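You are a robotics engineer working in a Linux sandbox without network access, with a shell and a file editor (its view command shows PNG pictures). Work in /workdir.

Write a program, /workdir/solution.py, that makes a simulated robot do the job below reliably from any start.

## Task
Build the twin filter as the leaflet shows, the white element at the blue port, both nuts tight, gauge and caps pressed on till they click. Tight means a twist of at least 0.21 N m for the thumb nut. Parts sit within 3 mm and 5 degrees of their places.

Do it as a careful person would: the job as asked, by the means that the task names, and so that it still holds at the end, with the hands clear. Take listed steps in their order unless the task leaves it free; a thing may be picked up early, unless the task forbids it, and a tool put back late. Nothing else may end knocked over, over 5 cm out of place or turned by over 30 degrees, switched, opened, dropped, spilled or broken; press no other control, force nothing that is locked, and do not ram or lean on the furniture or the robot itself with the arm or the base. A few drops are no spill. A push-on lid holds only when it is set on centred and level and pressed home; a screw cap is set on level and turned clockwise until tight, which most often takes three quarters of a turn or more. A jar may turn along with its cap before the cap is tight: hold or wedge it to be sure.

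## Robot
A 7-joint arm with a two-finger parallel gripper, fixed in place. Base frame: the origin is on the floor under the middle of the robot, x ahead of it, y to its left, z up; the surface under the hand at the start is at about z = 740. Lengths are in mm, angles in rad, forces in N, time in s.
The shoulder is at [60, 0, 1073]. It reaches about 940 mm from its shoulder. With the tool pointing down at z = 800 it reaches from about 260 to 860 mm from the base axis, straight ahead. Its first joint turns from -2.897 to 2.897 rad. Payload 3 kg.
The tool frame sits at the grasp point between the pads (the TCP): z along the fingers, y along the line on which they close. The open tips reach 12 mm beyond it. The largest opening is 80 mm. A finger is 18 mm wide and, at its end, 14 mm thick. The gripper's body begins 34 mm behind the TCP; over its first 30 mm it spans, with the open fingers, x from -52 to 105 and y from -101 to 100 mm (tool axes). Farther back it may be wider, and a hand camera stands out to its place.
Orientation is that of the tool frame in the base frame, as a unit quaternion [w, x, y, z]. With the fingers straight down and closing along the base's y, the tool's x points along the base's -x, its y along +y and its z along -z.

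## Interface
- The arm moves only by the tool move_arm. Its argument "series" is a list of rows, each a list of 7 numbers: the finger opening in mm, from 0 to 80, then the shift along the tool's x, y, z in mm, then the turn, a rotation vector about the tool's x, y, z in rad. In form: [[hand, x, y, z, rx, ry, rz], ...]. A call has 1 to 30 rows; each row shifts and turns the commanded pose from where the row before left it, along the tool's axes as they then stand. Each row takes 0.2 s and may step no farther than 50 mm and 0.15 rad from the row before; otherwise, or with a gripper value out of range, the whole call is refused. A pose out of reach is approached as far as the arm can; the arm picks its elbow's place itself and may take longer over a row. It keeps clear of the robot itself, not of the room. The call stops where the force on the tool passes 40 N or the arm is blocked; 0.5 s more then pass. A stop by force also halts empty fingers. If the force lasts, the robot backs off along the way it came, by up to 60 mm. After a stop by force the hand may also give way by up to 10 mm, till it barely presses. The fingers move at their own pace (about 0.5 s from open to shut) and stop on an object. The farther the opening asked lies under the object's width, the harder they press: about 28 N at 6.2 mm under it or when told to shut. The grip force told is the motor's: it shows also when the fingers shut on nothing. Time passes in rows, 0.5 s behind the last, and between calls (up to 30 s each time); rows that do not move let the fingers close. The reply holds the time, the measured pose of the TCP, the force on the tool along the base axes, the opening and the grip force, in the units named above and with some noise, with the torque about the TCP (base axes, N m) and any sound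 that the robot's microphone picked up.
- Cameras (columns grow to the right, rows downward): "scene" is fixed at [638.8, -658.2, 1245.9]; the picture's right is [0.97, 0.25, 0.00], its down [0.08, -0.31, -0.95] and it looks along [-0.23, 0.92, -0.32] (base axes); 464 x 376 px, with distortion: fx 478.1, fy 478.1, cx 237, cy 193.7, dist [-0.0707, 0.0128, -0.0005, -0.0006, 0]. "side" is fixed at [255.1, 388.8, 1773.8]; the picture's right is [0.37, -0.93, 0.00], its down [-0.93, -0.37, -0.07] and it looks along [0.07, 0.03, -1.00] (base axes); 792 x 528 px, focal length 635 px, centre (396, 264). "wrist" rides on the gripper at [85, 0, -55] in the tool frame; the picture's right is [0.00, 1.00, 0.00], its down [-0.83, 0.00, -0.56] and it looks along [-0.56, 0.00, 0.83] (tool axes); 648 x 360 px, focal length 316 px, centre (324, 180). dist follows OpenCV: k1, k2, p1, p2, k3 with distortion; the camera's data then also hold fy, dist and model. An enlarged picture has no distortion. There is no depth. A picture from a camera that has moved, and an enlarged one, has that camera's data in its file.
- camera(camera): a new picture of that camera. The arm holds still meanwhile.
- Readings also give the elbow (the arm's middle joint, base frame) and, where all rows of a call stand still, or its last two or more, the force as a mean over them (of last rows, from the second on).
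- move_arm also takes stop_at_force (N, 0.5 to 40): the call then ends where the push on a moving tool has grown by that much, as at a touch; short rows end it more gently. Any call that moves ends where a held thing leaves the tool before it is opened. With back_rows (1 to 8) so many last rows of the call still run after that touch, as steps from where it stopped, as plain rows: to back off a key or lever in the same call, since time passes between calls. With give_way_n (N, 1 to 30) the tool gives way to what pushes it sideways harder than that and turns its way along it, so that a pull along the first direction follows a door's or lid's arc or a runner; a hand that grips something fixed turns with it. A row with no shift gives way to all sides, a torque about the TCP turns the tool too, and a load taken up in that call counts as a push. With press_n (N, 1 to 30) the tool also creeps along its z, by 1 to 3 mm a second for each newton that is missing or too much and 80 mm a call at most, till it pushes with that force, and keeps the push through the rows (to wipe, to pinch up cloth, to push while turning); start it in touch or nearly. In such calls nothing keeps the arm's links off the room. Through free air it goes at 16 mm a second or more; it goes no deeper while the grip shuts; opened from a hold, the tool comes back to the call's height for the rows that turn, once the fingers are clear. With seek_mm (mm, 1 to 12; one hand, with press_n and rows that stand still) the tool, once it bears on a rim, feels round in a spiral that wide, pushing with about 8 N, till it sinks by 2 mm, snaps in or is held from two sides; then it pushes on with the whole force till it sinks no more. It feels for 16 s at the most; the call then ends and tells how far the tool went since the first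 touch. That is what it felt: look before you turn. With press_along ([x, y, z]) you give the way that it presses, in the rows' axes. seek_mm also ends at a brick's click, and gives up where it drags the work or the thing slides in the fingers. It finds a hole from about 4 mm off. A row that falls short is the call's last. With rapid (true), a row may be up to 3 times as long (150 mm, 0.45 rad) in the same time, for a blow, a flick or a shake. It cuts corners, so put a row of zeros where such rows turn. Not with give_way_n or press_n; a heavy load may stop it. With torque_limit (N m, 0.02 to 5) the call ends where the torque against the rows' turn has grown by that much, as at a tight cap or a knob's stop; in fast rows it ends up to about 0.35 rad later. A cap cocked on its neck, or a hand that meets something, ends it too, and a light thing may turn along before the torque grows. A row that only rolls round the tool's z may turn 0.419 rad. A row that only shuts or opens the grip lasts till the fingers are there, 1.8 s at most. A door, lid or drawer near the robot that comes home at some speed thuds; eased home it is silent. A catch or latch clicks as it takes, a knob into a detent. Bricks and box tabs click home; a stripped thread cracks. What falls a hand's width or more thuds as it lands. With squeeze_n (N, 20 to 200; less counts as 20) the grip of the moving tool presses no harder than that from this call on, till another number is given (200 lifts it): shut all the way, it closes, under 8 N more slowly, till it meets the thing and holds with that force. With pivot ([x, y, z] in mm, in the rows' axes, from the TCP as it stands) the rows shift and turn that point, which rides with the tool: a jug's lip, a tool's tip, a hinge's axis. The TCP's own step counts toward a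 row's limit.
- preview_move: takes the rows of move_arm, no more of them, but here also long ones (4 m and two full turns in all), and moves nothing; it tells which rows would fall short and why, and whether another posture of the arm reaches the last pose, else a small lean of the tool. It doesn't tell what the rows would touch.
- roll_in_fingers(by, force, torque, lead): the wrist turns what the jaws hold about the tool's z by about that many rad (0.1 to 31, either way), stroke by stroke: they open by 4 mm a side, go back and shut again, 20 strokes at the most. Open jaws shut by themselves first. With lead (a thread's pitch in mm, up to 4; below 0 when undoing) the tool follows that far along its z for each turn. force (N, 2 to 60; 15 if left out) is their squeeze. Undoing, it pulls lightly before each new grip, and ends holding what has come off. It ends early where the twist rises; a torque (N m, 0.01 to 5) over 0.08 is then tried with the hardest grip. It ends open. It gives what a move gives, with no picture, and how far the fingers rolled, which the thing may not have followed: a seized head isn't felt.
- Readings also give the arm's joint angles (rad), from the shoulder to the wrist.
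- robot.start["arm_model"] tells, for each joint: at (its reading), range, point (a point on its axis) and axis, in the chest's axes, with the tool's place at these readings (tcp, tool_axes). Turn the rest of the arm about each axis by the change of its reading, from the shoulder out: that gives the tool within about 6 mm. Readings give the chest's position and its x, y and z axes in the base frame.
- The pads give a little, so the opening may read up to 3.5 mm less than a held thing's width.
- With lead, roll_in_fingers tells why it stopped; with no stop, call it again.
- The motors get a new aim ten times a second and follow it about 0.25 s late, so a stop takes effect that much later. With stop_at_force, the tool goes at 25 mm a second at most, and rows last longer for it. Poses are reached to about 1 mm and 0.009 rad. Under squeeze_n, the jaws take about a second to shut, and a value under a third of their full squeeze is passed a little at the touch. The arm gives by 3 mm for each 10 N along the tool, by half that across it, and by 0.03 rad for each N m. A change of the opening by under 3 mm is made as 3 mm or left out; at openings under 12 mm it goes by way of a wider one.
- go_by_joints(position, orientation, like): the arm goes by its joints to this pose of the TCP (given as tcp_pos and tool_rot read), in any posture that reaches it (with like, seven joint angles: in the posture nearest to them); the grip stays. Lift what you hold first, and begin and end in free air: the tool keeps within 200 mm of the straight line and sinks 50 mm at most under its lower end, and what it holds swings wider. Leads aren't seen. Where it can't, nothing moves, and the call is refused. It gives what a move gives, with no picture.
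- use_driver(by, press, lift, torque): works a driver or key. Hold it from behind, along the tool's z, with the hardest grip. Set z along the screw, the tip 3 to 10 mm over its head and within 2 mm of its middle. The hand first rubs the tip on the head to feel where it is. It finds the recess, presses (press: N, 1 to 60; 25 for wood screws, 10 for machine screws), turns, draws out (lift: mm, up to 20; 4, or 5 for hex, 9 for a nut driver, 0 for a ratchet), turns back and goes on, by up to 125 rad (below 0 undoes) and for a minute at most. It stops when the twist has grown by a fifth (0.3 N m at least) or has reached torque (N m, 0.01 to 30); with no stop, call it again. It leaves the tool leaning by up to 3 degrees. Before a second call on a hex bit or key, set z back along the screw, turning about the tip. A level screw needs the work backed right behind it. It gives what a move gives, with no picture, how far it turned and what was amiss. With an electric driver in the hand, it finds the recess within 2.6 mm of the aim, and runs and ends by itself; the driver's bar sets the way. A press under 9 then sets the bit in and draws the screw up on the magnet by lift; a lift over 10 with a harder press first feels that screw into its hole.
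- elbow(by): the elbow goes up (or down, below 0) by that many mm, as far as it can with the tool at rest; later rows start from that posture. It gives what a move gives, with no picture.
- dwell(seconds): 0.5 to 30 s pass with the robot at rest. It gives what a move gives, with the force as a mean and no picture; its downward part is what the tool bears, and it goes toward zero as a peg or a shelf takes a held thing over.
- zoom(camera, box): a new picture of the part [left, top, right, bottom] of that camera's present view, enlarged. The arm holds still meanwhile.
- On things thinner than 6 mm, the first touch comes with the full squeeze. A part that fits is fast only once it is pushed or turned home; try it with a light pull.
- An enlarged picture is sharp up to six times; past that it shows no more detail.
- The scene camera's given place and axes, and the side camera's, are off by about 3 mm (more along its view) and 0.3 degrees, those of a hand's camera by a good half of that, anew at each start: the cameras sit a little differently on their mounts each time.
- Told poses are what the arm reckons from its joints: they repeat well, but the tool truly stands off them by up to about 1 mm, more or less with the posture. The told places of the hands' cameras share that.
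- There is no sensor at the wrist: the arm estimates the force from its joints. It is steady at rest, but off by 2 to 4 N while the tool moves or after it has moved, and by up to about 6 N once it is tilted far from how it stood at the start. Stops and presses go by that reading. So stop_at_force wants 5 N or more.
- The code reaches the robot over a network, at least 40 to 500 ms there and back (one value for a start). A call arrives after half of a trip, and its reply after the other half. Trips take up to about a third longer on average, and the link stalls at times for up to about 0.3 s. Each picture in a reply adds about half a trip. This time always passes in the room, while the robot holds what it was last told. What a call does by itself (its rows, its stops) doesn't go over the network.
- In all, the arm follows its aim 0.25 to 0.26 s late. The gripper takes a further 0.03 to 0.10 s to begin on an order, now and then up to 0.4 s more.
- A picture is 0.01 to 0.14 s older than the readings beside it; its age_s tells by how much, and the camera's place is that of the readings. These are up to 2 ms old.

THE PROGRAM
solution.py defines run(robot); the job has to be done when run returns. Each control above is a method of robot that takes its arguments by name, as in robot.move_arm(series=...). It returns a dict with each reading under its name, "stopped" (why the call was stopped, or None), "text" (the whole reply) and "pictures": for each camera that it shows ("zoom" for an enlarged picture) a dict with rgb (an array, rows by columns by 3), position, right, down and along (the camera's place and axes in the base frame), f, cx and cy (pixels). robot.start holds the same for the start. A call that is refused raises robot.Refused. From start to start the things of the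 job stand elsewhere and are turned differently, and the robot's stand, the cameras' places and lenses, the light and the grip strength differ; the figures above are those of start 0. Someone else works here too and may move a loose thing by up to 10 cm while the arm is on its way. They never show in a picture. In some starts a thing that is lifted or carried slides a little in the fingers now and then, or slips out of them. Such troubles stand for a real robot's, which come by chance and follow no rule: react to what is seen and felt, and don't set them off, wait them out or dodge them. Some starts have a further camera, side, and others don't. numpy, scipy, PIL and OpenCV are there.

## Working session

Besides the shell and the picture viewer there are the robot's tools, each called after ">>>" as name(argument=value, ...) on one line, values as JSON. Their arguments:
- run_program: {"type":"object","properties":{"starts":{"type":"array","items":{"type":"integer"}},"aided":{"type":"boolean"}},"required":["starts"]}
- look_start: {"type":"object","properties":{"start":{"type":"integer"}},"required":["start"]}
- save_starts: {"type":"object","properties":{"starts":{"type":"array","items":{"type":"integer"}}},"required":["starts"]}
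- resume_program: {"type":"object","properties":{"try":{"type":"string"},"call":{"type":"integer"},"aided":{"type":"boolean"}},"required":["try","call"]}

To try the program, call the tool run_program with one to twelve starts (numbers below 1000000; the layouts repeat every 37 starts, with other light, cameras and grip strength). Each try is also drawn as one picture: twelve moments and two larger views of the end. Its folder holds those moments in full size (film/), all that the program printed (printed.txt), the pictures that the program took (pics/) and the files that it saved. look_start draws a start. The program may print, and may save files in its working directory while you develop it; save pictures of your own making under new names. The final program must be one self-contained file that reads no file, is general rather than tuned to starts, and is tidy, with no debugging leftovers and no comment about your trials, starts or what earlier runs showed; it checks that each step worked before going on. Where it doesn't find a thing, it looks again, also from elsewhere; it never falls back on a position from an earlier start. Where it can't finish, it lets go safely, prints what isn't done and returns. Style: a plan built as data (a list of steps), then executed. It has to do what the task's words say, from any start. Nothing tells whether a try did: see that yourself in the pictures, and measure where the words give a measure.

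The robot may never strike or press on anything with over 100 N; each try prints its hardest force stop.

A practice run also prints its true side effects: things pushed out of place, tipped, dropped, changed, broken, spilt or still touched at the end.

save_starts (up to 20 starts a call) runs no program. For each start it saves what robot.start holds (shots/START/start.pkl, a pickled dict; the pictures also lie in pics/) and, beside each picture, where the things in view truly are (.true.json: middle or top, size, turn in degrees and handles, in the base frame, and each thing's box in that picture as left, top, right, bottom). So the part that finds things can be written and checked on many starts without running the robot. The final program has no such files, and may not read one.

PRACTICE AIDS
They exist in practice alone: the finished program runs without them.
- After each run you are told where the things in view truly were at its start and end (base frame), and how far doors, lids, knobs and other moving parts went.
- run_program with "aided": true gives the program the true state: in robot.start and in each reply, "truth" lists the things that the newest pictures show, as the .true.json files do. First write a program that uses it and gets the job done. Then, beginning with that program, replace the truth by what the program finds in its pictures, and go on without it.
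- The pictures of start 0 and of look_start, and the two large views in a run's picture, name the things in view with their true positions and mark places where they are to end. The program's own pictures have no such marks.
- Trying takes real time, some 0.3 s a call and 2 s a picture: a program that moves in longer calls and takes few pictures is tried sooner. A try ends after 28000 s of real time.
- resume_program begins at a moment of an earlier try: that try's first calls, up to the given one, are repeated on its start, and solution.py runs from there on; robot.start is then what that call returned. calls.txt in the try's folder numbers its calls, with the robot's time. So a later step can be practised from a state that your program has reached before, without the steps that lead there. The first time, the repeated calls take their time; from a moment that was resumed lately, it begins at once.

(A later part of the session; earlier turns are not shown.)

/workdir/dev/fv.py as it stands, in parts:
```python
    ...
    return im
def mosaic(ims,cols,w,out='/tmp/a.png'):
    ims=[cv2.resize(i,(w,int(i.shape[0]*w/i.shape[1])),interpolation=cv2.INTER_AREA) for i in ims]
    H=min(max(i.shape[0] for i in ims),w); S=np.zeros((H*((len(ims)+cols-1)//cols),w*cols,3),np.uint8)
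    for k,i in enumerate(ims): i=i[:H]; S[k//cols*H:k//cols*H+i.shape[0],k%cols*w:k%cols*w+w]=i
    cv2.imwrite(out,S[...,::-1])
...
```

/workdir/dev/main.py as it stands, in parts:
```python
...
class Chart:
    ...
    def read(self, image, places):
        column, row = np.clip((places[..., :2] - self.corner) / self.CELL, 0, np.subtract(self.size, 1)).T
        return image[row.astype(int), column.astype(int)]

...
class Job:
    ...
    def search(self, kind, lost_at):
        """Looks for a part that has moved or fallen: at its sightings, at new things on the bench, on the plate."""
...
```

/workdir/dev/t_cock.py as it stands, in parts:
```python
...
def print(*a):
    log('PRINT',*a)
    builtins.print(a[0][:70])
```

>>> run_program(starts=[20,21,22,23,24,25,26,27,28,29])

```text
start 20: the program ran to its end; ended at 853 s after 372 calls; force stops 0; side effects: none; picture: runs/030_start20/film.png
truly, at the start (base frame, mm): filter manifold middle [390.0, 360.0, 802.0], turned -43.0 degrees; seal ring middle [498.0, 512.0, 755.0], turned -46.0 degrees; support core middle [180.0, 505.0, 767.0], turned 14.0 degrees; white filter element middle [486.0, 184.0, 767.0], turned -59.0 degrees; polished tube middle [190.0, 387.0, 775.0], turned -168.0 degrees; tube lid middle [282.0, 652.0, 748.0], turned -40.0 degrees; seal ring middle [553.0, 457.0, 755.0], turned -46.0 degrees; support core middle [632.0, 58.0, 767.0], turned -25.0 degrees; black filter element middle [254.0, 495.0, 767.0], turned 43.0 degrees; polished tube middle [678.0, 188.0, 775.0], turned 45.0 degrees; tube lid middle [420.0, 133.0, 748.0], turned -115.0 degrees; thumb nut middle [354.0, 619.0, 749.0], turned -163.0 degrees; blue port cap middle [403.0, 498.0, 751.0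], turned 114.0 degrees; thumb nut middle [580.0, 354.0, 749.0], turned 98.0 degrees; red port cap middle [691.0, 354.0, 751.0], turned 142.0 degrees; pressure gauge middle [650.0, 300.0, 756.0], turned -169.0 degrees
truly, at the end (base frame, mm): filter manifold middle [390.0, 360.0, 802.0], turned -43.0 degrees; seal ring middle [438.0, 332.0, 768.0], turned -76.0 degrees; support core middle [359.0, 406.0, 805.0], turned -8.0 degrees; white filter element middle [360.0, 406.0, 805.0], turned -35.0 degrees; polished tube middle [438.0, 332.0, 805.0], turned 163.0 degrees; tube lid middle [358.0, 406.0, 841.0], turned -57.0 degrees; seal ring middle [357.0, 406.0, 768.0], turned -40.0 degrees; support core middle [438.0, 331.0, 805.0], turned 11.0 degrees; black filter element middle [439.0, 331.0, 805.0], turned 15.0 degrees; polished tube middle [358.0, 406.0, 805.0], turned 81.0 degrees; tube lid middle [439.0, 332.0, 841.0], turned -96.0 degrees; thumb nut middle [438.0, 332.0, 857.0], turned 100.0 degrees; blue port cap middle [312.0, 449.0, 782.0], turned -152.0 degrees; thumb nut middle [358.0, 406.0, 857.0], turned 56.0 degrees; red port cap middle [485.0, 289.0, 782.0], turned 66.0 degrees; pressure gauge middle [370.0, 338.0, 788.0], turned 167.0 degrees

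start 21: the program ran to its end; ended at 832 s after 370 calls; force stops 0; side effects: none; picture: runs/030_start21/film.png
truly, at the start (base frame, mm): filter manifold middle [470.0, 438.0, 802.0], turned -44.0 degrees; seal ring middle [554.0, 545.0, 755.0], turned -41.0 degrees; support core middle [270.0, 456.0, 767.0], turned -174.0 degrees; white filter element middle [596.0, 268.0, 767.0], turned 163.0 degrees; polished tube middle [242.0, 598.0, 775.0], turned -157.0 degrees; tube lid middle [203.0, 688.0, 748.0], turned 114.0 degrees; seal ring middle [613.0, 494.0, 755.0], turned -41.0 degrees; support core middle [429.0, 262.0, 767.0], turned -107.0 degrees; black filter element middle [360.0, 600.0, 767.0], turned -47.0 degrees; polished tube middle [548.0, 114.0, 775.0], turned -132.0 degrees; tube lid middle [397.0, 318.0, 748.0], turned 36.0 degrees; thumb nut middle [464.0, 570.0, 749.0], turned -94.0 degrees; blue port cap middle [437.0, 643.0, 751.0], turned -171.0 degrees; thumb nut middle [806.0, 357.0, 749.0], turned -20.0 degrees; red port cap middle [679.0, 380.0, 751.0], turned 165.0 degrees; pressure gauge middle [784.0, 88.0, 756.0], turned -17.0 degrees
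truly, at the end (base frame, mm): filter manifold middle [470.0, 438.0, 802.0], turned -44.0 degrees; seal ring middle [439.0, 484.0, 768.0], turned -108.0 degrees; support core middle [439.0, 485.0, 805.0], turned 173.0 degrees; white filter element middle [440.0, 485.0, 805.0], turned -173.0 degrees; polished tube middle [439.0, 485.0, 805.0], turned -178.0 degrees; tube lid middle [439.0, 485.0, 841.0], turned 86.0 degrees; seal ring middle [518.0, 407.0, 768.0], turned -146.0 degrees; support core middle [518.0, 409.0, 805.0], turned -102.0 degrees; black filter element middle [518.0, 409.0, 805.0], turned -68.0 degrees; polished tube middle [518.0, 407.0, 805.0], turned -105.0 degrees; tube lid middle [518.0, 408.0, 841.0], turned 35.0 degrees; thumb nut middle [439.0, 485.0, 857.0], turned -163.0 degrees; blue port cap middle [393.0, 528.0, 782.0], turned -151.0 degrees; thumb nut middle [517.0, 408.0, 857.0], turned -80.0 degrees; red port cap middle [563.0, 364.0, 782.0], turned 17.0 degrees; pressure gauge middle [449.0, 416.0, 788.0], turned 168.0 degrees

start 22: the program ran to its end; ended at 853 s after 384 calls; force stops 0; side effects: none; picture: runs/030_start22/film.png
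truly, at the start (base frame, mm): filter manifold middle [299.0, -341.0, 802.0], turned -131.0 degrees; seal ring middle [411.0, -399.0, 755.0], turned -129.0 degrees; support core middle [448.0, -170.0, 767.0], turned -172.0 degrees; white filter element middle [156.0, -511.0, 767.0], turned 113.0 degrees; polished tube middle [513.0, -333.0, 775.0], turned 115.0 degrees; tube lid middle [363.0, -120.0, 748.0], turned 62.0 degrees; seal ring middle [362.0, -460.0, 755.0], turned -129.0 degrees; support core middle [190.0, -644.0, 767.0], turned -33.0 degrees; black filter element middle [571.0, -196.0, 767.0], turned -27.0 degrees; polished tube middle [-7.0, -497.0, 775.0], turned -40.0 degrees; tube lid middle [120.0, -367.0, 748.0], turned -124.0 degrees; thumb nut middle [674.0, -188.0, 749.0], turned 34.0 degrees; blue port cap middle [514.0, -421.0, 751.0], turned -44.0 degrees; thumb nut middle [269.0, -600.0, 749.0], turned -63.0 degrees; red port cap middle [261.0, -540.0, 751.0], turned 44.0 degrees; pressure gauge middle [314.0, -674.0, 756.0], turned -163.0 degrees
truly, at the end (base frame, mm): filter manifold middle [298.0, -341.0, 802.0], turned -131.0 degrees; seal ring middle [271.0, -390.0, 768.0], turned -167.0 degrees; support core middle [271.0, -391.0, 805.0], turned 160.0 degrees; white filter element middle [341.0, -308.0, 805.0], turned 141.0 degrees; polished tube middle [343.0, -308.0, 805.0], turned 99.0 degrees; tube lid middle [271.0, -391.0, 841.0], turned 22.0 degrees; seal ring middle [343.0, -308.0, 768.0], turned -124.0 degrees; support core middle [342.0, -308.0, 805.0], turned -6.0 degrees; black filter element middle [271.0, -390.0, 805.0], turned -66.0 degrees; polished tube middle [270.0, -391.0, 805.0], turned -4.0 degrees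; tube lid middle [343.0, -308.0, 841.0], turned -93.0 degrees; thumb nut middle [271.0, -390.0, 857.0], turned -87.0 degrees; blue port cap middle [384.0, -260.0, 782.0], turned 103.0 degrees; thumb nut middle [343.0, -307.0, 857.0], turned -95.0 degrees; red port cap middle [230.0, -438.0, 782.0], turned -102.0 degrees; pressure gauge middle [275.0, -321.0, 788.0], turned 177.0 degrees

start 23: the program ran to its end; ended at 1226 s after 547 calls; force stops 0; side effects: none; picture: runs/030_start23/film.png
truly, at the start (base frame, mm): filter manifold middle [302.0, 428.0, 802.0], turned -42.0 degrees; seal ring middle [393.0, 508.0, 755.0], turned -41.0 degrees; support core middle [81.0, 721.0, 767.0], turned 151.0 degrees; white filter element middle [422.0, 253.0, 767.0], turned -42.0 degrees; polished tube middle [117.0, 803.0, 775.0], turned -158.0 degrees; tube lid middle [166.0, 716.0, 748.0], turned -137.0 degrees; seal ring middle [452.0, 456.0, 755.0], turned -41.0 degrees; support core middle [658.0, 349.0, 767.0], turned -5.0 degrees; black filter element middle [101.0, 560.0, 767.0], turned -36.0 degrees; polished tube middle [515.0, 174.0, 775.0], turned -2.0 degrees; tube lid middle [202.0, 355.0, 748.0], turned -167.0 degrees; thumb nut middle [233.0, 628.0, 749.0], turned -121.0 degrees; blue port cap middle [366.0, 602.0, 751.0], turned 166.0 degrees; thumb nut middle [517.0, 356.0, 749.0], turned -2.0 degrees; red port cap middle [587.0, 264.0, 751.0], turned 25.0 degrees; pressure gauge middle [683.0, 257.0, 756.0], turned -8.0 degrees
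truly, at the end (base frame, mm): filter manifold middle [302.0, 427.0, 802.0], turned -42.0 degrees; seal ring middle [351.0, 399.0, 768.0], turned -146.0 degrees; support core middle [350.0, 399.0, 805.0], turned 93.0 degrees; white filter element middle [270.0, 474.0, 805.0], turned -16.0 degrees; polished tube middle [351.0, 400.0, 805.0], turned -149.0 degrees; tube lid middle [269.0, 474.0, 841.0], turned -145.0 degrees; seal ring middle [269.0, 473.0, 768.0], turned -18.0 degrees; support core middle [270.0, 474.0, 805.0], turned 55.0 degrees; black filter element middle [350.0, 399.0, 805.0], turned -68.0 degrees; polished tube middle [270.0, 474.0, 805.0], turned 41.0 degrees; tube lid middle [350.0, 399.0, 841.0], turned -180.0 degrees; thumb nut middle [351.0, 399.0, 857.0], turned 152.0 degrees; blue port cap middle [223.0, 515.0, 782.0], turned -162.0 degrees; thumb nut middle [269.0, 473.0, 857.0], turned -42.0 degrees; red port cap middle [397.0, 357.0, 782.0], turned -112.0 degrees; pressure gauge middle [282.0, 405.0, 788.0], turned 88.0 degrees
Setback: no lid was found.
Setback: the arm didn't get through (stopped in row 6: the held thing left the tool; the commanded pose is now the measured one).
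Setback: the arm didn't get through (stopped in row 4: the held thing left the tool; the commanded pose is now the measured one).
Setback: the tube has moved.
Setback: the arm didn't get through (stopped in row 6: the held thing left the tool; the commanded pose is now the measured one).

start 24: the program ran to its end; ended at 935 s after 369 calls; force stops 0; side effects: none; picture: runs/030_start24/film.png
truly, at the start (base frame, mm): filter manifold middle [461.0, 304.0, 802.0], turned -45.0 degrees; seal ring middle [510.0, 490.0, 755.0], turned -42.0 degrees; support core middle [334.0, 530.0, 767.0], turned 102.0 degrees; white filter element middle [691.0, 201.0, 767.0], turned 154.0 degrees; polished tube middle [83.0, 617.0, 775.0], turned -151.0 degrees; tube lid middle [358.0, 248.0, 748.0], turned 154.0 degrees; seal ring middle [568.0, 438.0, 755.0], turned -42.0 degrees; support core middle [403.0, 181.0, 767.0], turned -110.0 degrees; black filter element middle [293.0, 420.0, 767.0], turned -15.0 degrees; polished tube middle [785.0, 316.0, 775.0], turned -139.0 degrees; tube lid middle [558.0, 89.0, 748.0], turned 57.0 degrees; thumb nut middle [283.0, 581.0, 749.0], turned -106.0 degrees; blue port cap middle [378.0, 563.0, 751.0], turned -62.0 degrees; thumb nut middle [667.0, 340.0, 749.0], turned -84.0 degrees; red port cap middle [645.0, 390.0, 751.0], turned -129.0 degrees; pressure gauge middle [716.0, 77.0, 756.0], turned 98.0 degrees
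truly, at the end (base frame, mm): filter manifold middle [460.0, 304.0, 802.0], turned -44.0 degrees; seal ring middle [507.0, 274.0, 768.0], turned -82.0 degrees; support core middle [429.0, 351.0, 805.0], turned 83.0 degrees; white filter element middle [429.0, 352.0, 805.0], turned 178.0 degrees; polished tube middle [429.0, 351.0, 805.0], turned 163.0 degrees; tube lid middle [508.0, 274.0, 841.0], turned 145.0 degrees; seal ring middle [429.0, 350.0, 768.0], turned -41.0 degrees; support core middle [508.0, 273.0, 805.0], turned -101.0 degrees; black filter element middle [508.0, 274.0, 805.0], turned -42.0 degrees; polished tube middle [508.0, 274.0, 805.0], turned -131.0 degrees; tube lid middle [428.0, 350.0, 841.0], turned 83.0 degrees; thumb nut middle [507.0, 274.0, 857.0], turned 149.0 degrees; blue port cap middle [383.0, 395.0, 782.0], turned -122.0 degrees; thumb nut middle [429.0, 351.0, 857.0], turned -140.0 degrees; red port cap middle [552.0, 230.0, 782.0], turned 146.0 degrees; pressure gauge middle [439.0, 282.0, 788.0], turned -89.0 degrees

start 25: the program ran to its end; ended at 795 s after 356 calls; force stops 0; side effects: none; picture: runs/030_start25/film.png
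truly, at the start (base frame, mm): filter manifold middle [147.0, 561.0, 802.0], turned 0.0 degrees; seal ring middle [131.0, 715.0, 755.0], turned 0.0 degrees; support core middle [154.0, 456.0, 767.0], turned 145.0 degrees; white filter element middle [373.0, 519.0, 767.0], turned 61.0 degrees; polished tube middle [-85.0, 478.0, 775.0], turned 0.0 degrees; tube lid middle [-175.0, 612.0, 748.0], turned -90.0 degrees; seal ring middle [209.0, 715.0, 755.0], turned 0.0 degrees; support core middle [221.0, 430.0, 767.0], turned 7.0 degrees; black filter element middle [-47.0, 688.0, 767.0], turned -38.0 degrees; polished tube middle [287.0, 450.0, 775.0], turned -129.0 degrees; tube lid middle [472.0, 448.0, 748.0], turned -124.0 degrees; thumb nut middle [37.0, 686.0, 749.0], turned 161.0 degrees; blue port cap middle [222.0, 643.0, 751.0], turned -87.0 degrees; thumb nut middle [454.0, 636.0, 749.0], turned -53.0 degrees; red port cap middle [308.0, 663.0, 751.0], turned 134.0 degrees; pressure gauge middle [529.0, 545.0, 756.0], turned 41.0 degrees
truly, at the end (base frame, mm): filter manifold middle [147.0, 561.0, 802.0], turned 0.0 degrees; seal ring middle [202.0, 573.0, 768.0], turned -33.0 degrees; support core middle [93.0, 573.0, 805.0], turned 147.0 degrees; white filter element middle [94.0, 573.0, 805.0], turned 89.0 degrees; polished tube middle [202.0, 573.0, 805.0], turned -32.0 degrees; tube lid middle [92.0, 573.0, 841.0], turned -115.0 degrees; seal ring middle [92.0, 573.0, 768.0], turned 2.0 degrees; black filter element middle [203.0, 573.0, 805.0], turned -61.0 degrees; polished tube middle [92.0, 572.0, 805.0], turned -105.0 degrees; tube lid middle [203.0, 573.0, 841.0], turned -97.0 degrees; thumb nut middle [92.0, 573.0, 857.0], turned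 92.0 degrees; blue port cap middle [29.0, 573.0, 782.0], turned -50.0 degrees; thumb nut middle [202.0, 573.0, 857.0], turned -96.0 degrees; red port cap middle [265.0, 573.0, 782.0], turned 62.0 degrees; pressure gauge middle [147.0, 531.0, 788.0], turned -171.0 degrees; seal rest middle [178.0, 715.0, 746.0], turned 0.0 degrees

start 26: the program ran to its end; ended at 1161 s after 499 calls; force stops 0; side effects: none; picture: runs/030_start26/film.png
truly, at the start (base frame, mm): filter manifold middle [326.0, 358.0, 802.0], turned -48.0 degrees; seal ring middle [373.0, 487.0, 755.0], turned -30.0 degrees; support core middle [139.0, 485.0, 767.0], turned 39.0 degrees; white filter element middle [466.0, 216.0, 767.0], turned -43.0 degrees; polished tube middle [106.0, 730.0, 775.0], turned 142.0 degrees; tube lid middle [50.0, 499.0, 748.0], turned 159.0 degrees; seal ring middle [440.0, 448.0, 755.0], turned -30.0 degrees; support core middle [535.0, 377.0, 767.0], turned -77.0 degrees; black filter element middle [233.0, 550.0, 767.0], turned -16.0 degrees; polished tube middle [717.0, 84.0, 775.0], turned 48.0 degrees; tube lid middle [450.0, 110.0, 748.0], turned -32.0 degrees; thumb nut middle [269.0, 601.0, 749.0], turned 118.0 degrees; blue port cap middle [511.0, 479.0, 751.0], turned 36.0 degrees; thumb nut middle [727.0, 267.0, 749.0], turned 85.0 degrees; red port cap middle [570.0, 339.0, 751.0], turned 167.0 degrees; pressure gauge middle [539.0, 169.0, 756.0], turned -98.0 degrees
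truly, at the end (base frame, mm): filter manifold middle [326.0, 356.0, 802.0], turned -49.0 degrees; seal ring middle [299.0, 405.0, 768.0], turned -112.0 degrees; support core middle [371.0, 324.0, 805.0], turned -20.0 degrees; white filter element middle [299.0, 407.0, 805.0], turned -4.0 degrees; polished tube middle [370.0, 323.0, 805.0], turned -2.0 degrees; tube lid middle [299.0, 406.0, 841.0], turned 125.0 degrees; seal ring middle [371.0, 322.0, 768.0], turned -17.0 degrees; support core middle [299.0, 406.0, 805.0], turned -38.0 degrees; black filter element middle [371.0, 324.0, 805.0], turned -41.0 degrees; polished tube middle [299.0, 406.0, 805.0], turned 98.0 degrees; tube lid middle [371.0, 323.0, 841.0], turned 0.0 degrees; thumb nut middle [298.0, 405.0, 857.0], turned 32.0 degrees; blue port cap middle [257.0, 453.0, 782.0], turned 95.0 degrees; thumb nut middle [371.0, 323.0, 857.0], turned 55.0 degrees; red port cap middle [413.0, 275.0, 782.0], turned 25.0 degrees; pressure gauge middle [303.0, 336.0, 788.0], turned -46.0 degrees
Setback: the support core isn't home.
Setback: the support core isn't where it was.
Setback: the arm didn't get through (stopped in row 6: the held thing left the tool; the commanded pose is now the measured one).
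Setback: the arm didn't get through (stopped in row 13: the held thing left the tool; the commanded pose is now the measured one).

start 27: the program ran to its end; ended at 916 s after 411 calls; force stops 0; side effects: none; picture: runs/030_start27/film.png
truly, at the start (base frame, mm): filter manifold middle [358.0, 324.0, 802.0], turned -45.0 degrees; seal ring middle [436.0, 499.0, 755.0], turned -53.0 degrees; support core middle [109.0, 554.0, 767.0], turned 21.0 degrees; white filter element middle [366.0, 139.0, 767.0], turned 173.0 degrees; polished tube middle [162.0, 364.0, 775.0], turned -165.0 degrees; tube lid middle [61.0, 434.0, 748.0], turned -135.0 degrees; seal ring middle [483.0, 437.0, 755.0], turned -53.0 degrees; support core middle [518.0, 43.0, 767.0], turned 155.0 degrees; black filter element middle [193.0, 513.0, 767.0], turned 14.0 degrees; polished tube middle [588.0, 131.0, 775.0], turned -128.0 degrees; tube lid middle [703.0, 66.0, 748.0], turned -61.0 degrees; thumb nut middle [242.0, 640.0, 749.0], turned 4.0 degrees; blue port cap middle [376.0, 549.0, 751.0], turned 38.0 degrees; thumb nut middle [578.0, 275.0, 749.0], turned -136.0 degrees; red port cap middle [545.0, 361.0, 751.0], turned -180.0 degrees; pressure gauge middle [686.0, 182.0, 756.0], turned -73.0 degrees
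truly, at the end (base frame, mm): filter manifold middle [357.0, 323.0, 802.0], turned -45.0 degrees; seal ring middle [405.0, 292.0, 768.0], turned -78.0 degrees; support core middle [326.0, 370.0, 805.0], turned -17.0 degrees; white filter element middle [326.0, 371.0, 805.0], turned -154.0 degrees; polished tube middle [405.0, 293.0, 805.0], turned 162.0 degrees; tube lid middle [405.0, 293.0, 841.0], turned 177.0 degrees; seal ring middle [327.0, 370.0, 768.0], turned -37.0 degrees; support core middle [404.0, 293.0, 805.0], turned -169.0 degrees; black filter element middle [405.0, 293.0, 805.0], turned -22.0 degrees; polished tube middle [327.0, 370.0, 805.0], turned -86.0 degrees; tube lid middle [327.0, 370.0, 841.0], turned -13.0 degrees; thumb nut middle [405.0, 293.0, 857.0], turned -96.0 degrees; thumb nut middle [327.0, 371.0, 857.0], turned -171.0 degrees; red port cap middle [449.0, 248.0, 782.0], turned 95.0 degrees; pressure gauge middle [336.0, 302.0, 788.0], turned 116.0 degrees; seal rest middle [460.0, 467.0, 746.0], turned -53.0 degrees
Setback: the tube has moved.

start 28: the program ran to its end; ended at 1158 s after 475 calls; force stops 0; side effects: none; picture: runs/030_start28/film.png
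truly, at the start (base frame, mm): filter manifold middle [315.0, 354.0, 802.0], turned 141.0 degrees; seal ring middle [451.0, 457.0, 755.0], turned -62.0 degrees; support core middle [388.0, 545.0, 767.0], turned -133.0 degrees; white filter element middle [567.0, 266.0, 767.0], turned 40.0 degrees; polished tube middle [130.0, 623.0, 775.0], turned -154.0 degrees; tube lid middle [139.0, 342.0, 748.0], turned 134.0 degrees; seal ring middle [488.0, 388.0, 755.0], turned -62.0 degrees; support core middle [574.0, 168.0, 767.0], turned -98.0 degrees; black filter element middle [125.0, 467.0, 767.0], turned -38.0 degrees; polished tube middle [441.0, 61.0, 775.0], turned 55.0 degrees; tube lid middle [743.0, 272.0, 748.0], turned 10.0 degrees; thumb nut middle [227.0, 567.0, 749.0], turned 70.0 degrees; blue port cap middle [320.0, 659.0, 751.0], turned -175.0 degrees; thumb nut middle [621.0, 297.0, 749.0], turned -128.0 degrees; red port cap middle [608.0, 378.0, 751.0], turned -75.0 degrees; pressure gauge middle [576.0, 84.0, 756.0], turned 45.0 degrees
truly, at the end (base frame, mm): filter manifold middle [315.0, 353.0, 802.0], turned 141.0 degrees; seal ring middle [264.0, 378.0, 768.0], turned -34.0 degrees; support core middle [265.0, 379.0, 805.0], turned -144.0 degrees; white filter element middle [351.0, 309.0, 805.0], turned 60.0 degrees; polished tube middle [350.0, 308.0, 805.0], turned 169.0 degrees; tube lid middle [265.0, 379.0, 841.0], turned 87.0 degrees; seal ring middle [349.0, 309.0, 768.0], turned -70.0 degrees; support core middle [351.0, 309.0, 805.0], turned -77.0 degrees; black filter element middle [264.0, 379.0, 805.0], turned -63.0 degrees; polished tube middle [265.0, 379.0, 805.0], turned 103.0 degrees; tube lid middle [350.0, 309.0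, 841.0], turned 34.0 degrees; thumb nut middle [265.0, 379.0, 857.0], turned -9.0 degrees; blue port cap middle [399.0, 269.0, 782.0], turned 121.0 degrees; thumb nut middle [350.0, 309.0, 857.0], turned -167.0 degrees; red port cap middle [216.0, 419.0, 782.0], turned 89.0 degrees; seal rest middle [471.0, 420.0, 746.0], turned -62.0 degrees
Setback: the arm didn't get through (stopped in row 16: the held thing left the tool; the commanded pose is now the measured one).
Setback: the arm didn't get through (out of reach).
Setback: the thumb nut has moved.

start 29: the program ran to its end; ended at 916 s after 394 calls; force stops 0; side effects: none; picture: runs/030_start29/film.png
truly, at the start (base frame, mm): filter manifold middle [668.0, 80.0, 802.0], turned -90.0 degrees; seal ring middle [867.0, 115.0, 755.0], turned -107.0 degrees; support core middle [672.0, 310.0, 767.0], turned -48.0 degrees; white filter element middle [638.0, -121.0, 767.0], turned -126.0 degrees; polished tube middle [563.0, 308.0, 775.0], turned -11.0 degrees; tube lid middle [824.0, 410.0, 748.0], turned 63.0 degrees; seal ring middle [844.0, 41.0, 755.0], turned -107.0 degrees; support core middle [558.0, 102.0, 767.0], turned -138.0 degrees; black filter element middle [749.0, 274.0, 767.0], turned -165.0 degrees; polished tube middle [601.0, -256.0, 775.0], turned -78.0 degrees; tube lid middle [747.0, -302.0, 748.0], turned 75.0 degrees; thumb nut middle [749.0, 343.0, 749.0], turned 119.0 degrees; blue port cap middle [756.0, 31.0, 751.0], turned -171.0 degrees; thumb nut middle [734.0, -136.0, 749.0], turned -89.0 degrees; red port cap middle [897.0, -121.0, 751.0], turned -155.0 degrees; pressure gauge middle [680.0, -199.0, 756.0], turned -103.0 degrees
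truly, at the end (base frame, mm): filter manifold middle [664.0, 79.0, 802.0], turned -91.0 degrees; seal ring middle [676.0, 23.0, 768.0], turned -171.0 degrees; support core middle [675.0, 25.0, 805.0], turned -81.0 degrees; white filter element middle [678.0, 134.0, 805.0], turned -102.0 degrees; polished tube middle [677.0, 134.0, 805.0], turned -34.0 degrees; tube lid middle [676.0, 23.0, 841.0], turned -5.0 degrees; seal ring middle [678.0, 134.0, 768.0], turned 14.0 degrees; support core middle [677.0, 134.0, 805.0], turned -138.0 degrees; black filter element middle [676.0, 25.0, 805.0], turned 170.0 degrees; polished tube middle [676.0, 23.0, 805.0], turned -50.0 degrees; tube lid middle [677.0, 133.0, 841.0], turned 110.0 degrees; thumb nut middle [676.0, 24.0, 857.0], turned 35.0 degrees; blue port cap middle [678.0, 197.0, 782.0], turned 169.0 degrees; thumb nut middle [677.0, 134.0, 857.0], turned -137.0 degrees; red port cap middle [675.0, -39.0, 782.0], turned 0.0 degrees; pressure gauge middle [634.0, 79.0, 788.0], turned 0.0 degrees
```

```bash
cd /workdir/runs; ls 030_start25 030_start25/film; ls 030_start25/pics | wc -l; head -c 600 030_start25/calls.txt; echo; grep -n "roll" 030_start25/calls.txt | cut -c1-300; tail -5 030_start25/calls.txt | cut -c1-250; cat 030_start26/printed.txt
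```

```text
030_start25:
calls.txt
film
film.png
pics
printed.txt
solution.py

030_start25/film:
00_0s.png
01_27s.png
02_66s.png
03_89s.png
04_113s.png
05_141s.png
06_167s.png
07_210s.png
08_266s.png
09_387s.png
10_664s.png
11_795s.png
288
1 4.8 s move_arm
2 6.5 s move_arm
3 6.5 s camera
4 8.2 s move_arm
5 8.2 s camera
6 10.6 s move_arm
7 10.6 s camera
8 14.8 s move_arm
9 14.8 s camera
10 16.4 s move_arm
11 16.5 s camera
12 19.8 s move_arm
13 19.8 s camera
14 27.4 s move_arm
15 27.4 s zoom
16 27.5 s zoom
17 27.6 s zoom
18 27.6 s zoom
19 27.7 s zoom
20 30.7 s move_arm
21 30.8 s zoom
22 30.8 s zoom
23 30.9 s zoom
24 31.0 s zoom
25 34.0 s move_arm
26 34.0 s zoom
27 34.1 s zoom
28 34.2 s zoom
29 34.3 s zoom
30 34.4 s zoom
31 37.3 s move_arm
32 37.4 s zoom
33 37.5 s zoom
34 37.5 s zoom
35 37.6 s zoom
36 52.5 s move_arm
37 57.2 s go_b
260:260 387.3 s roll_in_fingers
261:261 451.0 s roll_in_fingers
262:262 510.1 s roll_in_fingers
283:283 598.8 s roll_in_fingers
284:284 663.9 s roll_in_fingers
285:285 701.9 s roll_in_fingers
352 791.9 s zoom
353 792.9 s move_arm
354 793.0 s zoom
355 794.2 s move_arm
356 795.2 s move_arm
Setback: the support core isn't home.
Setback: the support core isn't where it was.
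Setback: the arm didn't get through (stopped in row 6: the held thing left the tool; the commanded pose is now the measured one).
Setback: the arm didn't get through (stopped in row 13: the held thing left the tool; the commanded pose is now the measured one).
```

View /workdir/runs/030_start28/film.png

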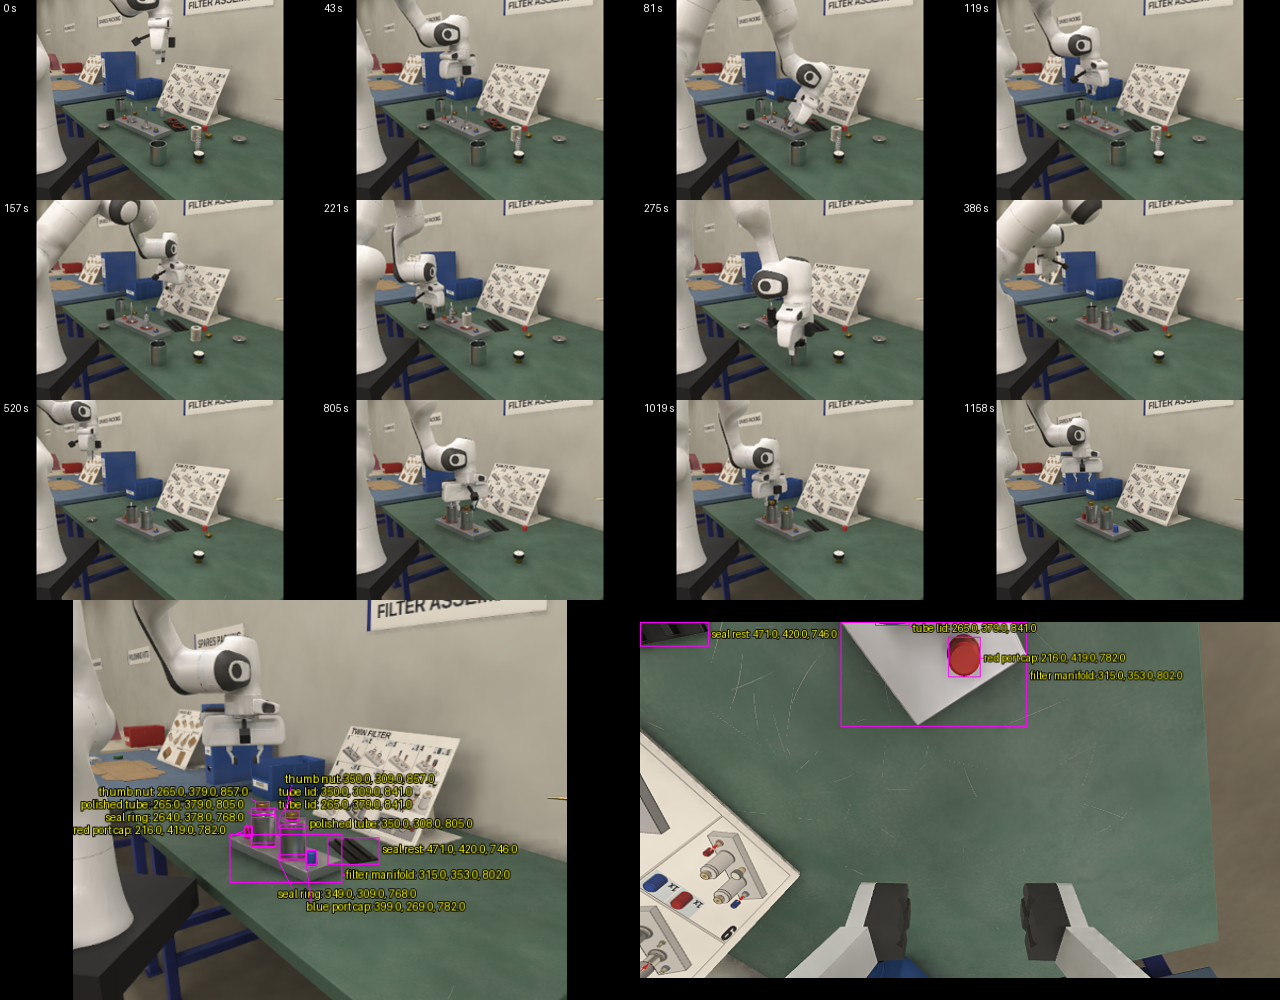

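```bash
cd /workdir/runs; ls 030_start28/pics | tail -44 | grep png | tr '\n' ' '; echo; python - <<'EOF'
import glob,cv2,numpy as np
def pics(d): return sorted(glob.glob(f'{d}/pics/*.png'))
def tile(f,label):
    im=cv2.imread(f); im=cv2.resize(im,(320,int(im.shape[0]*320/im.shape[1]))); T=np.zeros((200,320,3),np.uint8); T[:min(200,len(im))]=im[:200]
    cv2.putText(T,label+' '+f.split('/')[-1][:3],(3,16),0,0.5,(0,255,255),1); return T
P28,P27,P25=pics('030_start28'),pics('030_start27'),pics('030_start25')
r1=[tile(f,'28') for f in P28[-16:-14]]+[tile(f,'27') for f in P27[-9:-7]]
print(len(P25))
r2=[tile(f,'25') for f in P25[58:70]]
cv2.imwrite('/tmp/a.png',np.vstack([np.hstack(r1)]+[np.hstack(r2[i:i+4]) for i in (0,4,8)]))
EOF
```

```text
459_zoom.png 461_zoom.png 463_zoom.png 466_zoom.png 469_zoom.png 470_zoom.png 479_zoom.png 481_zoom.png 483_zoom.png 485_zoom.png 488_zoom.png 490_zoom.png 491_zoom.png 500_zoom.png 502_zoom.png 504_zoom.png 507_zoom.png 510_zoom.png 512_zoom.png 513_zoom.png 522_zoom.png 524_zoom.png 
144
```

View /tmp/a.png

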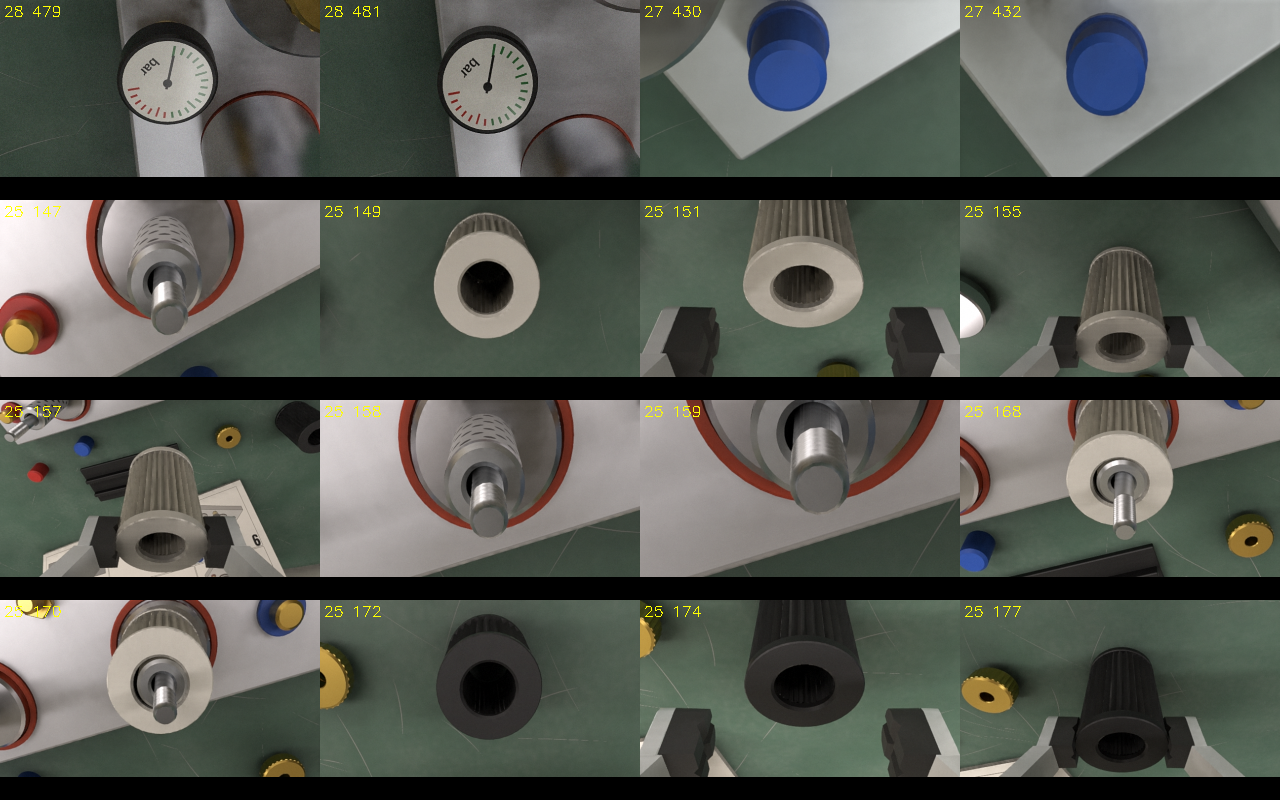

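```bash
cd /workdir/runs; cat > /workdir/dev/sheet.py <<'EOF'
# sheet.py run first last [cols]: contact sheet of the program's pictures
import glob,cv2,sys,numpy as np
d,a,b=sys.argv[1],int(sys.argv[2]),int(sys.argv[3]); cols=int(sys.argv[4]) if len(sys.argv)>4 else 5; w=1280//cols; h=w*9//16
P=sorted(glob.glob(f'/workdir/runs/{d}/pics/*.png'),key=lambda f:int(f.split('/')[-1].split('_')[0]))[a:b]
S=np.zeros((h*((len(P)+cols-1)//cols),w*cols,3),np.uint8)
for k,f in enumerate(P):
    im=cv2.imread(f); s=min(w/im.shape[1],h/im.shape[0]); im=cv2.resize(im,None,fx=s,fy=s,interpolation=cv2.INTER_AREA)[:h,:w]
    cv2.putText(im,f"{a+k} {f.split('/')[-1][:-4]}",(3,14),0,0.45,(0,255,255),1); S[k//cols*h:k//cols*h+im.shape[0],k%cols*w:k%cols*w+im.shape[1]]=im
cv2.imwrite('/tmp/a.png',S)
EOF
python /workdir/dev/sheet.py 030_start26 44 92 6
```

```text
(no output)
```

View /tmp/a.png

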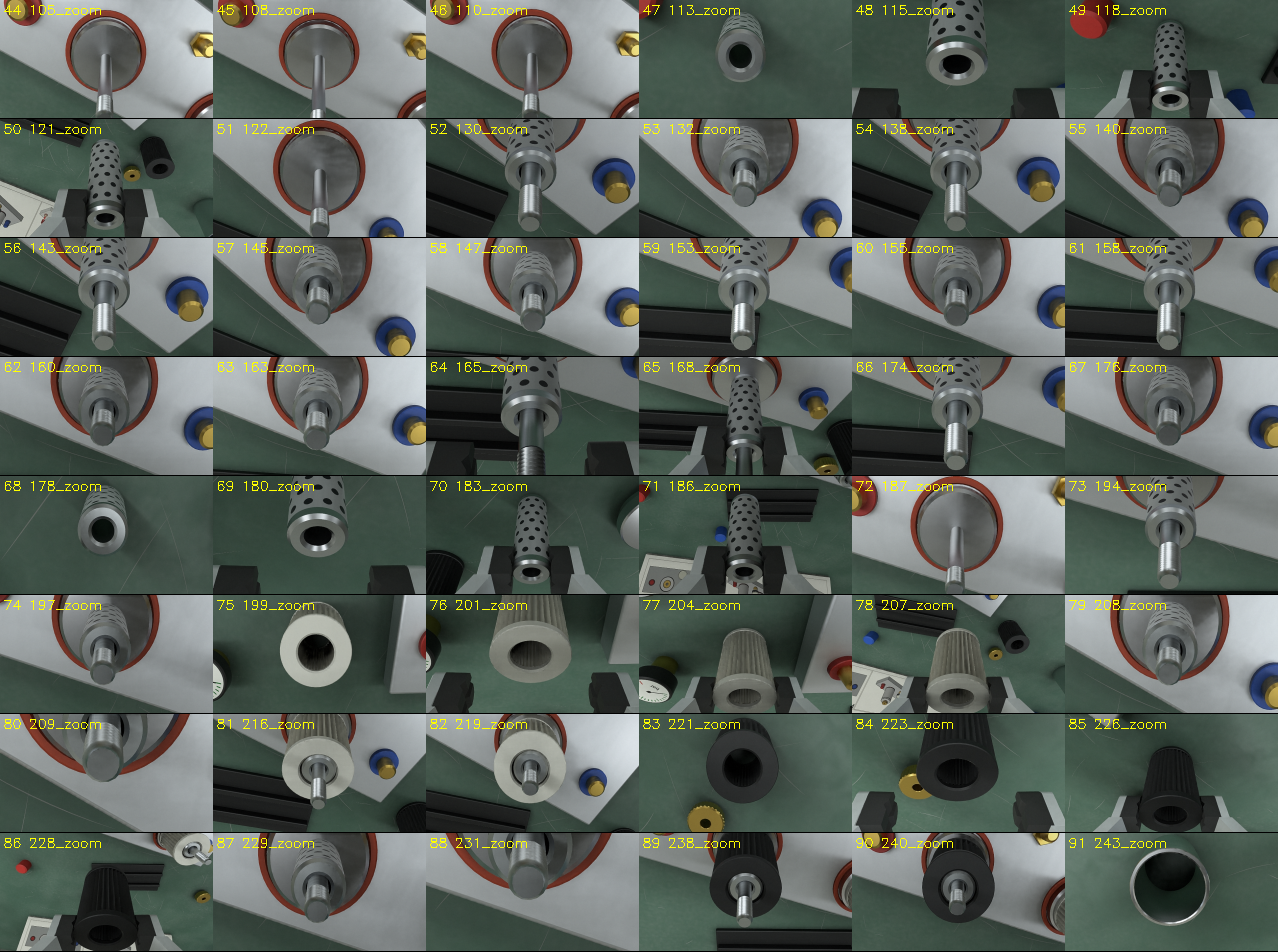

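```bash
cd /workdir/runs; python - <<'EOF'
import glob,re,numpy as np
rows=[]
for f in sorted(glob.glob('02[2-9]_*/log.txt')):
    L=open(f).read().split('\n')
    for i,l in enumerate(L[:-1]):
        if 'fit on_site' in l:
            m=re.search(r'd \[(.*?)\].*share ([\d.-]+)',l); d=np.array(m[1].split(),float)
            n=re.search(r'SITE (.*?) (\S+) truth d \[(.*?)\] z \[(.*?)\]',L[i+1])
            if not n: continue
            there=np.hypot(*np.array(n[3].split(),float))<3
            rows.append((n[1],there,float(m[2]),d[2]+4,f[:12]))
for k in sorted({r[0] for r in rows}):
    R=[r for r in rows if r[0]==k and r[1]]; s=np.array([r[2] for r in R]); z=np.array([r[3] for r in R])
    print(f"{k:14s}",len(R),'share min/5/50',s.min(),np.percentile(s,5).round(2),np.median(s).round(2),'dz',np.percentile(z,[0,5,50,95,100]).round(1),' absent:',[(r[2],round(float(r[3]),1)) for r in rows if r[0]==k and not r[1]][:8])
EOF
cat 030_start26/pics/130_zoom.json | head -c 700; ls -d 02[2-9]*/fits.pkl | wc -l; du -sh /workdir/runs
```

```text
black element  26 share min/5/50 0.38 0.44 0.5 dz [-1.4 -1.2 -0.2  0.6  0.6]  absent: []
blue cap       21 share min/5/50 0.47 0.52 0.63 dz [-1.8 -1.6  0.   1.   1. ]  absent: [(0.78, 0.0)]
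gauge          22 share min/5/50 0.59 0.62 0.73 dz [-1.8 -1.4 -0.3  0.6  0.6]  absent: []
lid            49 share min/5/50 0.32 0.37 0.45 dz [-1.4 -1.1 -0.4  0.4  0.8]  absent: []
red cap        21 share min/5/50 0.5 0.58 0.66 dz [-1.4 -0.8 -0.2  0.6  1. ]  absent: [(0.58, -0.6)]
seal ring      81 share min/5/50 0.74 0.76 0.79 dz [-0.9  0.4  1.7  2.7  4.4]  absent: [(0.88, 0.0), (0.85, -0.4)]
support core   52 share min/5/50 0.25 0.27 0.36 dz [-1.8 -1.4 -0.3  0.7  2.2]  absent: []
thumb nut      45 share min/5/50 0.46 0.48 0.55 dz [-2.8 -1.4 -0.8  0.   0.2]  absent: [(0.54, -0.2)]
tube           51 share min/5/50 0.46 0.52 0.59 dz [-1.8 -1.  -0.2  0.3  0.6]  absent: []
white element  28 share min/5/50 0.4 0.45 0.52 dz [-1.4 -1.  -0.1  0.6  0.6]  absent: []
{"position": [289.8, 323.5, 969.2], "right": [-0.9956, 0.094, -0.0052], "down": [0.0747, 0.8232, 0.5628], "along": [0.0572, 0.56, -0.8265], "f": 1240.1, "cx": 322.4, "cy": 219.2, "age_s": 0.019}43
5.9G	/workdir/runs
```

```bash
cd /workdir/dev; cat main.py hooks.py > ../solution.py; rm -rf ../runs/00[0-9]_*/pics ../runs/01[0-9]_*/pics; df -h /workdir | tail -1
```

```text
/dev/vda        252G  6.4G   75G   8% /
```

>>> run_program(starts=[23,26,28], aided=true)

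```text
start 23: the program ran to its end; ended at 1028 s after 456 calls; force stops 0; side effects: none; picture: runs/031_start23/film.png
truly, at the start (base frame, mm): filter manifold middle [302.0, 428.0, 802.0], turned -42.0 degrees; seal ring middle [393.0, 508.0, 755.0], turned -41.0 degrees; support core middle [81.0, 721.0, 767.0], turned 151.0 degrees; white filter element middle [422.0, 253.0, 767.0], turned -42.0 degrees; polished tube middle [117.0, 803.0, 775.0], turned -158.0 degrees; tube lid middle [166.0, 716.0, 748.0], turned -137.0 degrees; seal ring middle [452.0, 456.0, 755.0], turned -41.0 degrees; support core middle [658.0, 349.0, 767.0], turned -5.0 degrees; black filter element middle [101.0, 560.0, 767.0], turned -36.0 degrees; polished tube middle [515.0, 174.0, 775.0], turned -2.0 degrees; tube lid middle [202.0, 355.0, 748.0], turned -167.0 degrees; thumb nut middle [233.0, 628.0, 749.0], turned -121.0 degrees; blue port cap middle [366.0, 602.0, 751.0], turned 166.0 degrees; thumb nut middle [517.0, 356.0, 749.0], turned -2.0 degrees; red port cap middle [587.0, 264.0, 751.0], turned 25.0 degrees; pressure gauge middle [683.0, 257.0, 756.0], turned -8.0 degrees
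truly, at the end (base frame, mm): filter manifold middle [302.0, 428.0, 802.0], turned -42.0 degrees; seal ring middle [352.0, 399.0, 768.0], turned -147.0 degrees; support core middle [351.0, 400.0, 805.0], turned 119.0 degrees; white filter element middle [271.0, 474.0, 805.0], turned -10.0 degrees; polished tube middle [351.0, 400.0, 805.0], turned 171.0 degrees; tube lid middle [270.0, 474.0, 841.0], turned -152.0 degrees; seal ring middle [269.0, 473.0, 768.0], turned -19.0 degrees; support core middle [270.0, 474.0, 805.0], turned 55.0 degrees; black filter element middle [351.0, 401.0, 805.0], turned -68.0 degrees; polished tube middle [270.0, 474.0, 805.0], turned 42.0 degrees; tube lid middle [351.0, 400.0, 841.0], turned -175.0 degrees; thumb nut middle [270.0, 473.0, 857.0], turned 168.0 degrees; blue port cap middle [223.0, 516.0, 782.0], turned -151.0 degrees; thumb nut middle [351.0, 399.0, 857.0], turned -50.0 degrees; red port cap middle [398.0, 357.0, 782.0], turned -104.0 degrees; pressure gauge middle [282.0, 405.0, 788.0], turned 153.0 degrees
Setback: no lid was found.
Setback: the arm didn't get through (stopped in row 4: the held thing left the tool; the commanded pose is now the measured one).

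start 26: the program ran to its end; ended at 1166 s after 459 calls; force stops 0; side effects: none; picture: runs/031_start26/film.png
truly, at the start (base frame, mm): filter manifold middle [326.0, 358.0, 802.0], turned -48.0 degrees; seal ring middle [373.0, 487.0, 755.0], turned -30.0 degrees; support core middle [139.0, 485.0, 767.0], turned 39.0 degrees; white filter element middle [466.0, 216.0, 767.0], turned -43.0 degrees; polished tube middle [106.0, 730.0, 775.0], turned 142.0 degrees; tube lid middle [50.0, 499.0, 748.0], turned 159.0 degrees; seal ring middle [440.0, 448.0, 755.0], turned -30.0 degrees; support core middle [535.0, 377.0, 767.0], turned -77.0 degrees; black filter element middle [233.0, 550.0, 767.0], turned -16.0 degrees; polished tube middle [717.0, 84.0, 775.0], turned 48.0 degrees; tube lid middle [450.0, 110.0, 748.0], turned -32.0 degrees; thumb nut middle [269.0, 601.0, 749.0], turned 118.0 degrees; blue port cap middle [511.0, 479.0, 751.0], turned 36.0 degrees; thumb nut middle [727.0, 267.0, 749.0], turned 85.0 degrees; red port cap middle [570.0, 339.0, 751.0], turned 167.0 degrees; pressure gauge middle [539.0, 169.0, 756.0], turned -98.0 degrees
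truly, at the end (base frame, mm): filter manifold middle [326.0, 358.0, 802.0], turned -48.0 degrees; seal ring middle [299.0, 407.0, 768.0], turned -111.0 degrees; support core middle [372.0, 326.0, 805.0], turned 1.0 degrees; white filter element middle [298.0, 406.0, 805.0], turned -22.0 degrees; polished tube middle [371.0, 326.0, 805.0], turned 102.0 degrees; tube lid middle [299.0, 406.0, 841.0], turned 127.0 degrees; seal ring middle [371.0, 325.0, 768.0], turned -17.0 degrees; support core middle [298.0, 406.0, 805.0], turned -52.0 degrees; black filter element middle [371.0, 326.0, 805.0], turned -44.0 degrees; polished tube middle [298.0, 407.0, 805.0], turned 98.0 degrees; tube lid middle [371.0, 325.0, 841.0], turned -7.0 degrees; thumb nut middle [372.0, 325.0, 857.0], turned 35.0 degrees; blue port cap middle [256.0, 453.0, 782.0], turned 88.0 degrees; thumb nut middle [298.0, 407.0, 857.0], turned 53.0 degrees; red port cap middle [414.0, 278.0, 782.0], turned 26.0 degrees; pressure gauge middle [304.0, 338.0, 788.0], turned 14.0 degrees
Setback: the lid has moved.
Setback: the arm didn't get through (stopped in row 4: the held thing left the tool; the commanded pose is now the measured one).

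start 28: the program ran to its end; ended at 889 s after 403 calls; force stops 0; side effects: none; picture: runs/031_start28/film.png
truly, at the start (base frame, mm): filter manifold middle [315.0, 354.0, 802.0], turned 141.0 degrees; seal ring middle [451.0, 457.0, 755.0], turned -62.0 degrees; support core middle [388.0, 545.0, 767.0], turned -133.0 degrees; white filter element middle [567.0, 266.0, 767.0], turned 40.0 degrees; polished tube middle [130.0, 623.0, 775.0], turned -154.0 degrees; tube lid middle [139.0, 342.0, 748.0], turned 134.0 degrees; seal ring middle [488.0, 388.0, 755.0], turned -62.0 degrees; support core middle [574.0, 168.0, 767.0], turned -98.0 degrees; black filter element middle [125.0, 467.0, 767.0], turned -38.0 degrees; polished tube middle [441.0, 61.0, 775.0], turned 55.0 degrees; tube lid middle [743.0, 272.0, 748.0], turned 10.0 degrees; thumb nut middle [227.0, 567.0, 749.0], turned 70.0 degrees; blue port cap middle [320.0, 659.0, 751.0], turned -175.0 degrees; thumb nut middle [621.0, 297.0, 749.0], turned -128.0 degrees; red port cap middle [608.0, 378.0, 751.0], turned -75.0 degrees; pressure gauge middle [576.0, 84.0, 756.0], turned 45.0 degrees
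truly, at the end (base frame, mm): filter manifold middle [315.0, 354.0, 802.0], turned 141.0 degrees; seal ring middle [350.0, 310.0, 768.0], turned -139.0 degrees; support core middle [265.0, 379.0, 805.0], turned -116.0 degrees; white filter element middle [352.0, 310.0, 805.0], turned 59.0 degrees; polished tube middle [351.0, 310.0, 805.0], turned 173.0 degrees; tube lid middle [265.0, 379.0, 841.0], turned 117.0 degrees; seal ring middle [265.0, 379.0, 768.0], turned -111.0 degrees; support core middle [351.0, 310.0, 805.0], turned -60.0 degrees; black filter element middle [265.0, 380.0, 805.0], turned -57.0 degrees; polished tube middle [266.0, 379.0, 805.0], turned 116.0 degrees; tube lid middle [350.0, 310.0, 841.0], turned 34.0 degrees; thumb nut middle [265.0, 379.0, 857.0], turned -3.0 degrees; blue port cap middle [399.0, 270.0, 782.0], turned 125.0 degrees; thumb nut middle [350.0, 310.0, 857.0], turned -158.0 degrees; red port cap middle [216.0, 418.0, 782.0], turned -2.0 degrees; seal rest middle [468.0, 428.0, 746.0], turned -62.0 degrees
Setback: the tube has moved.
```

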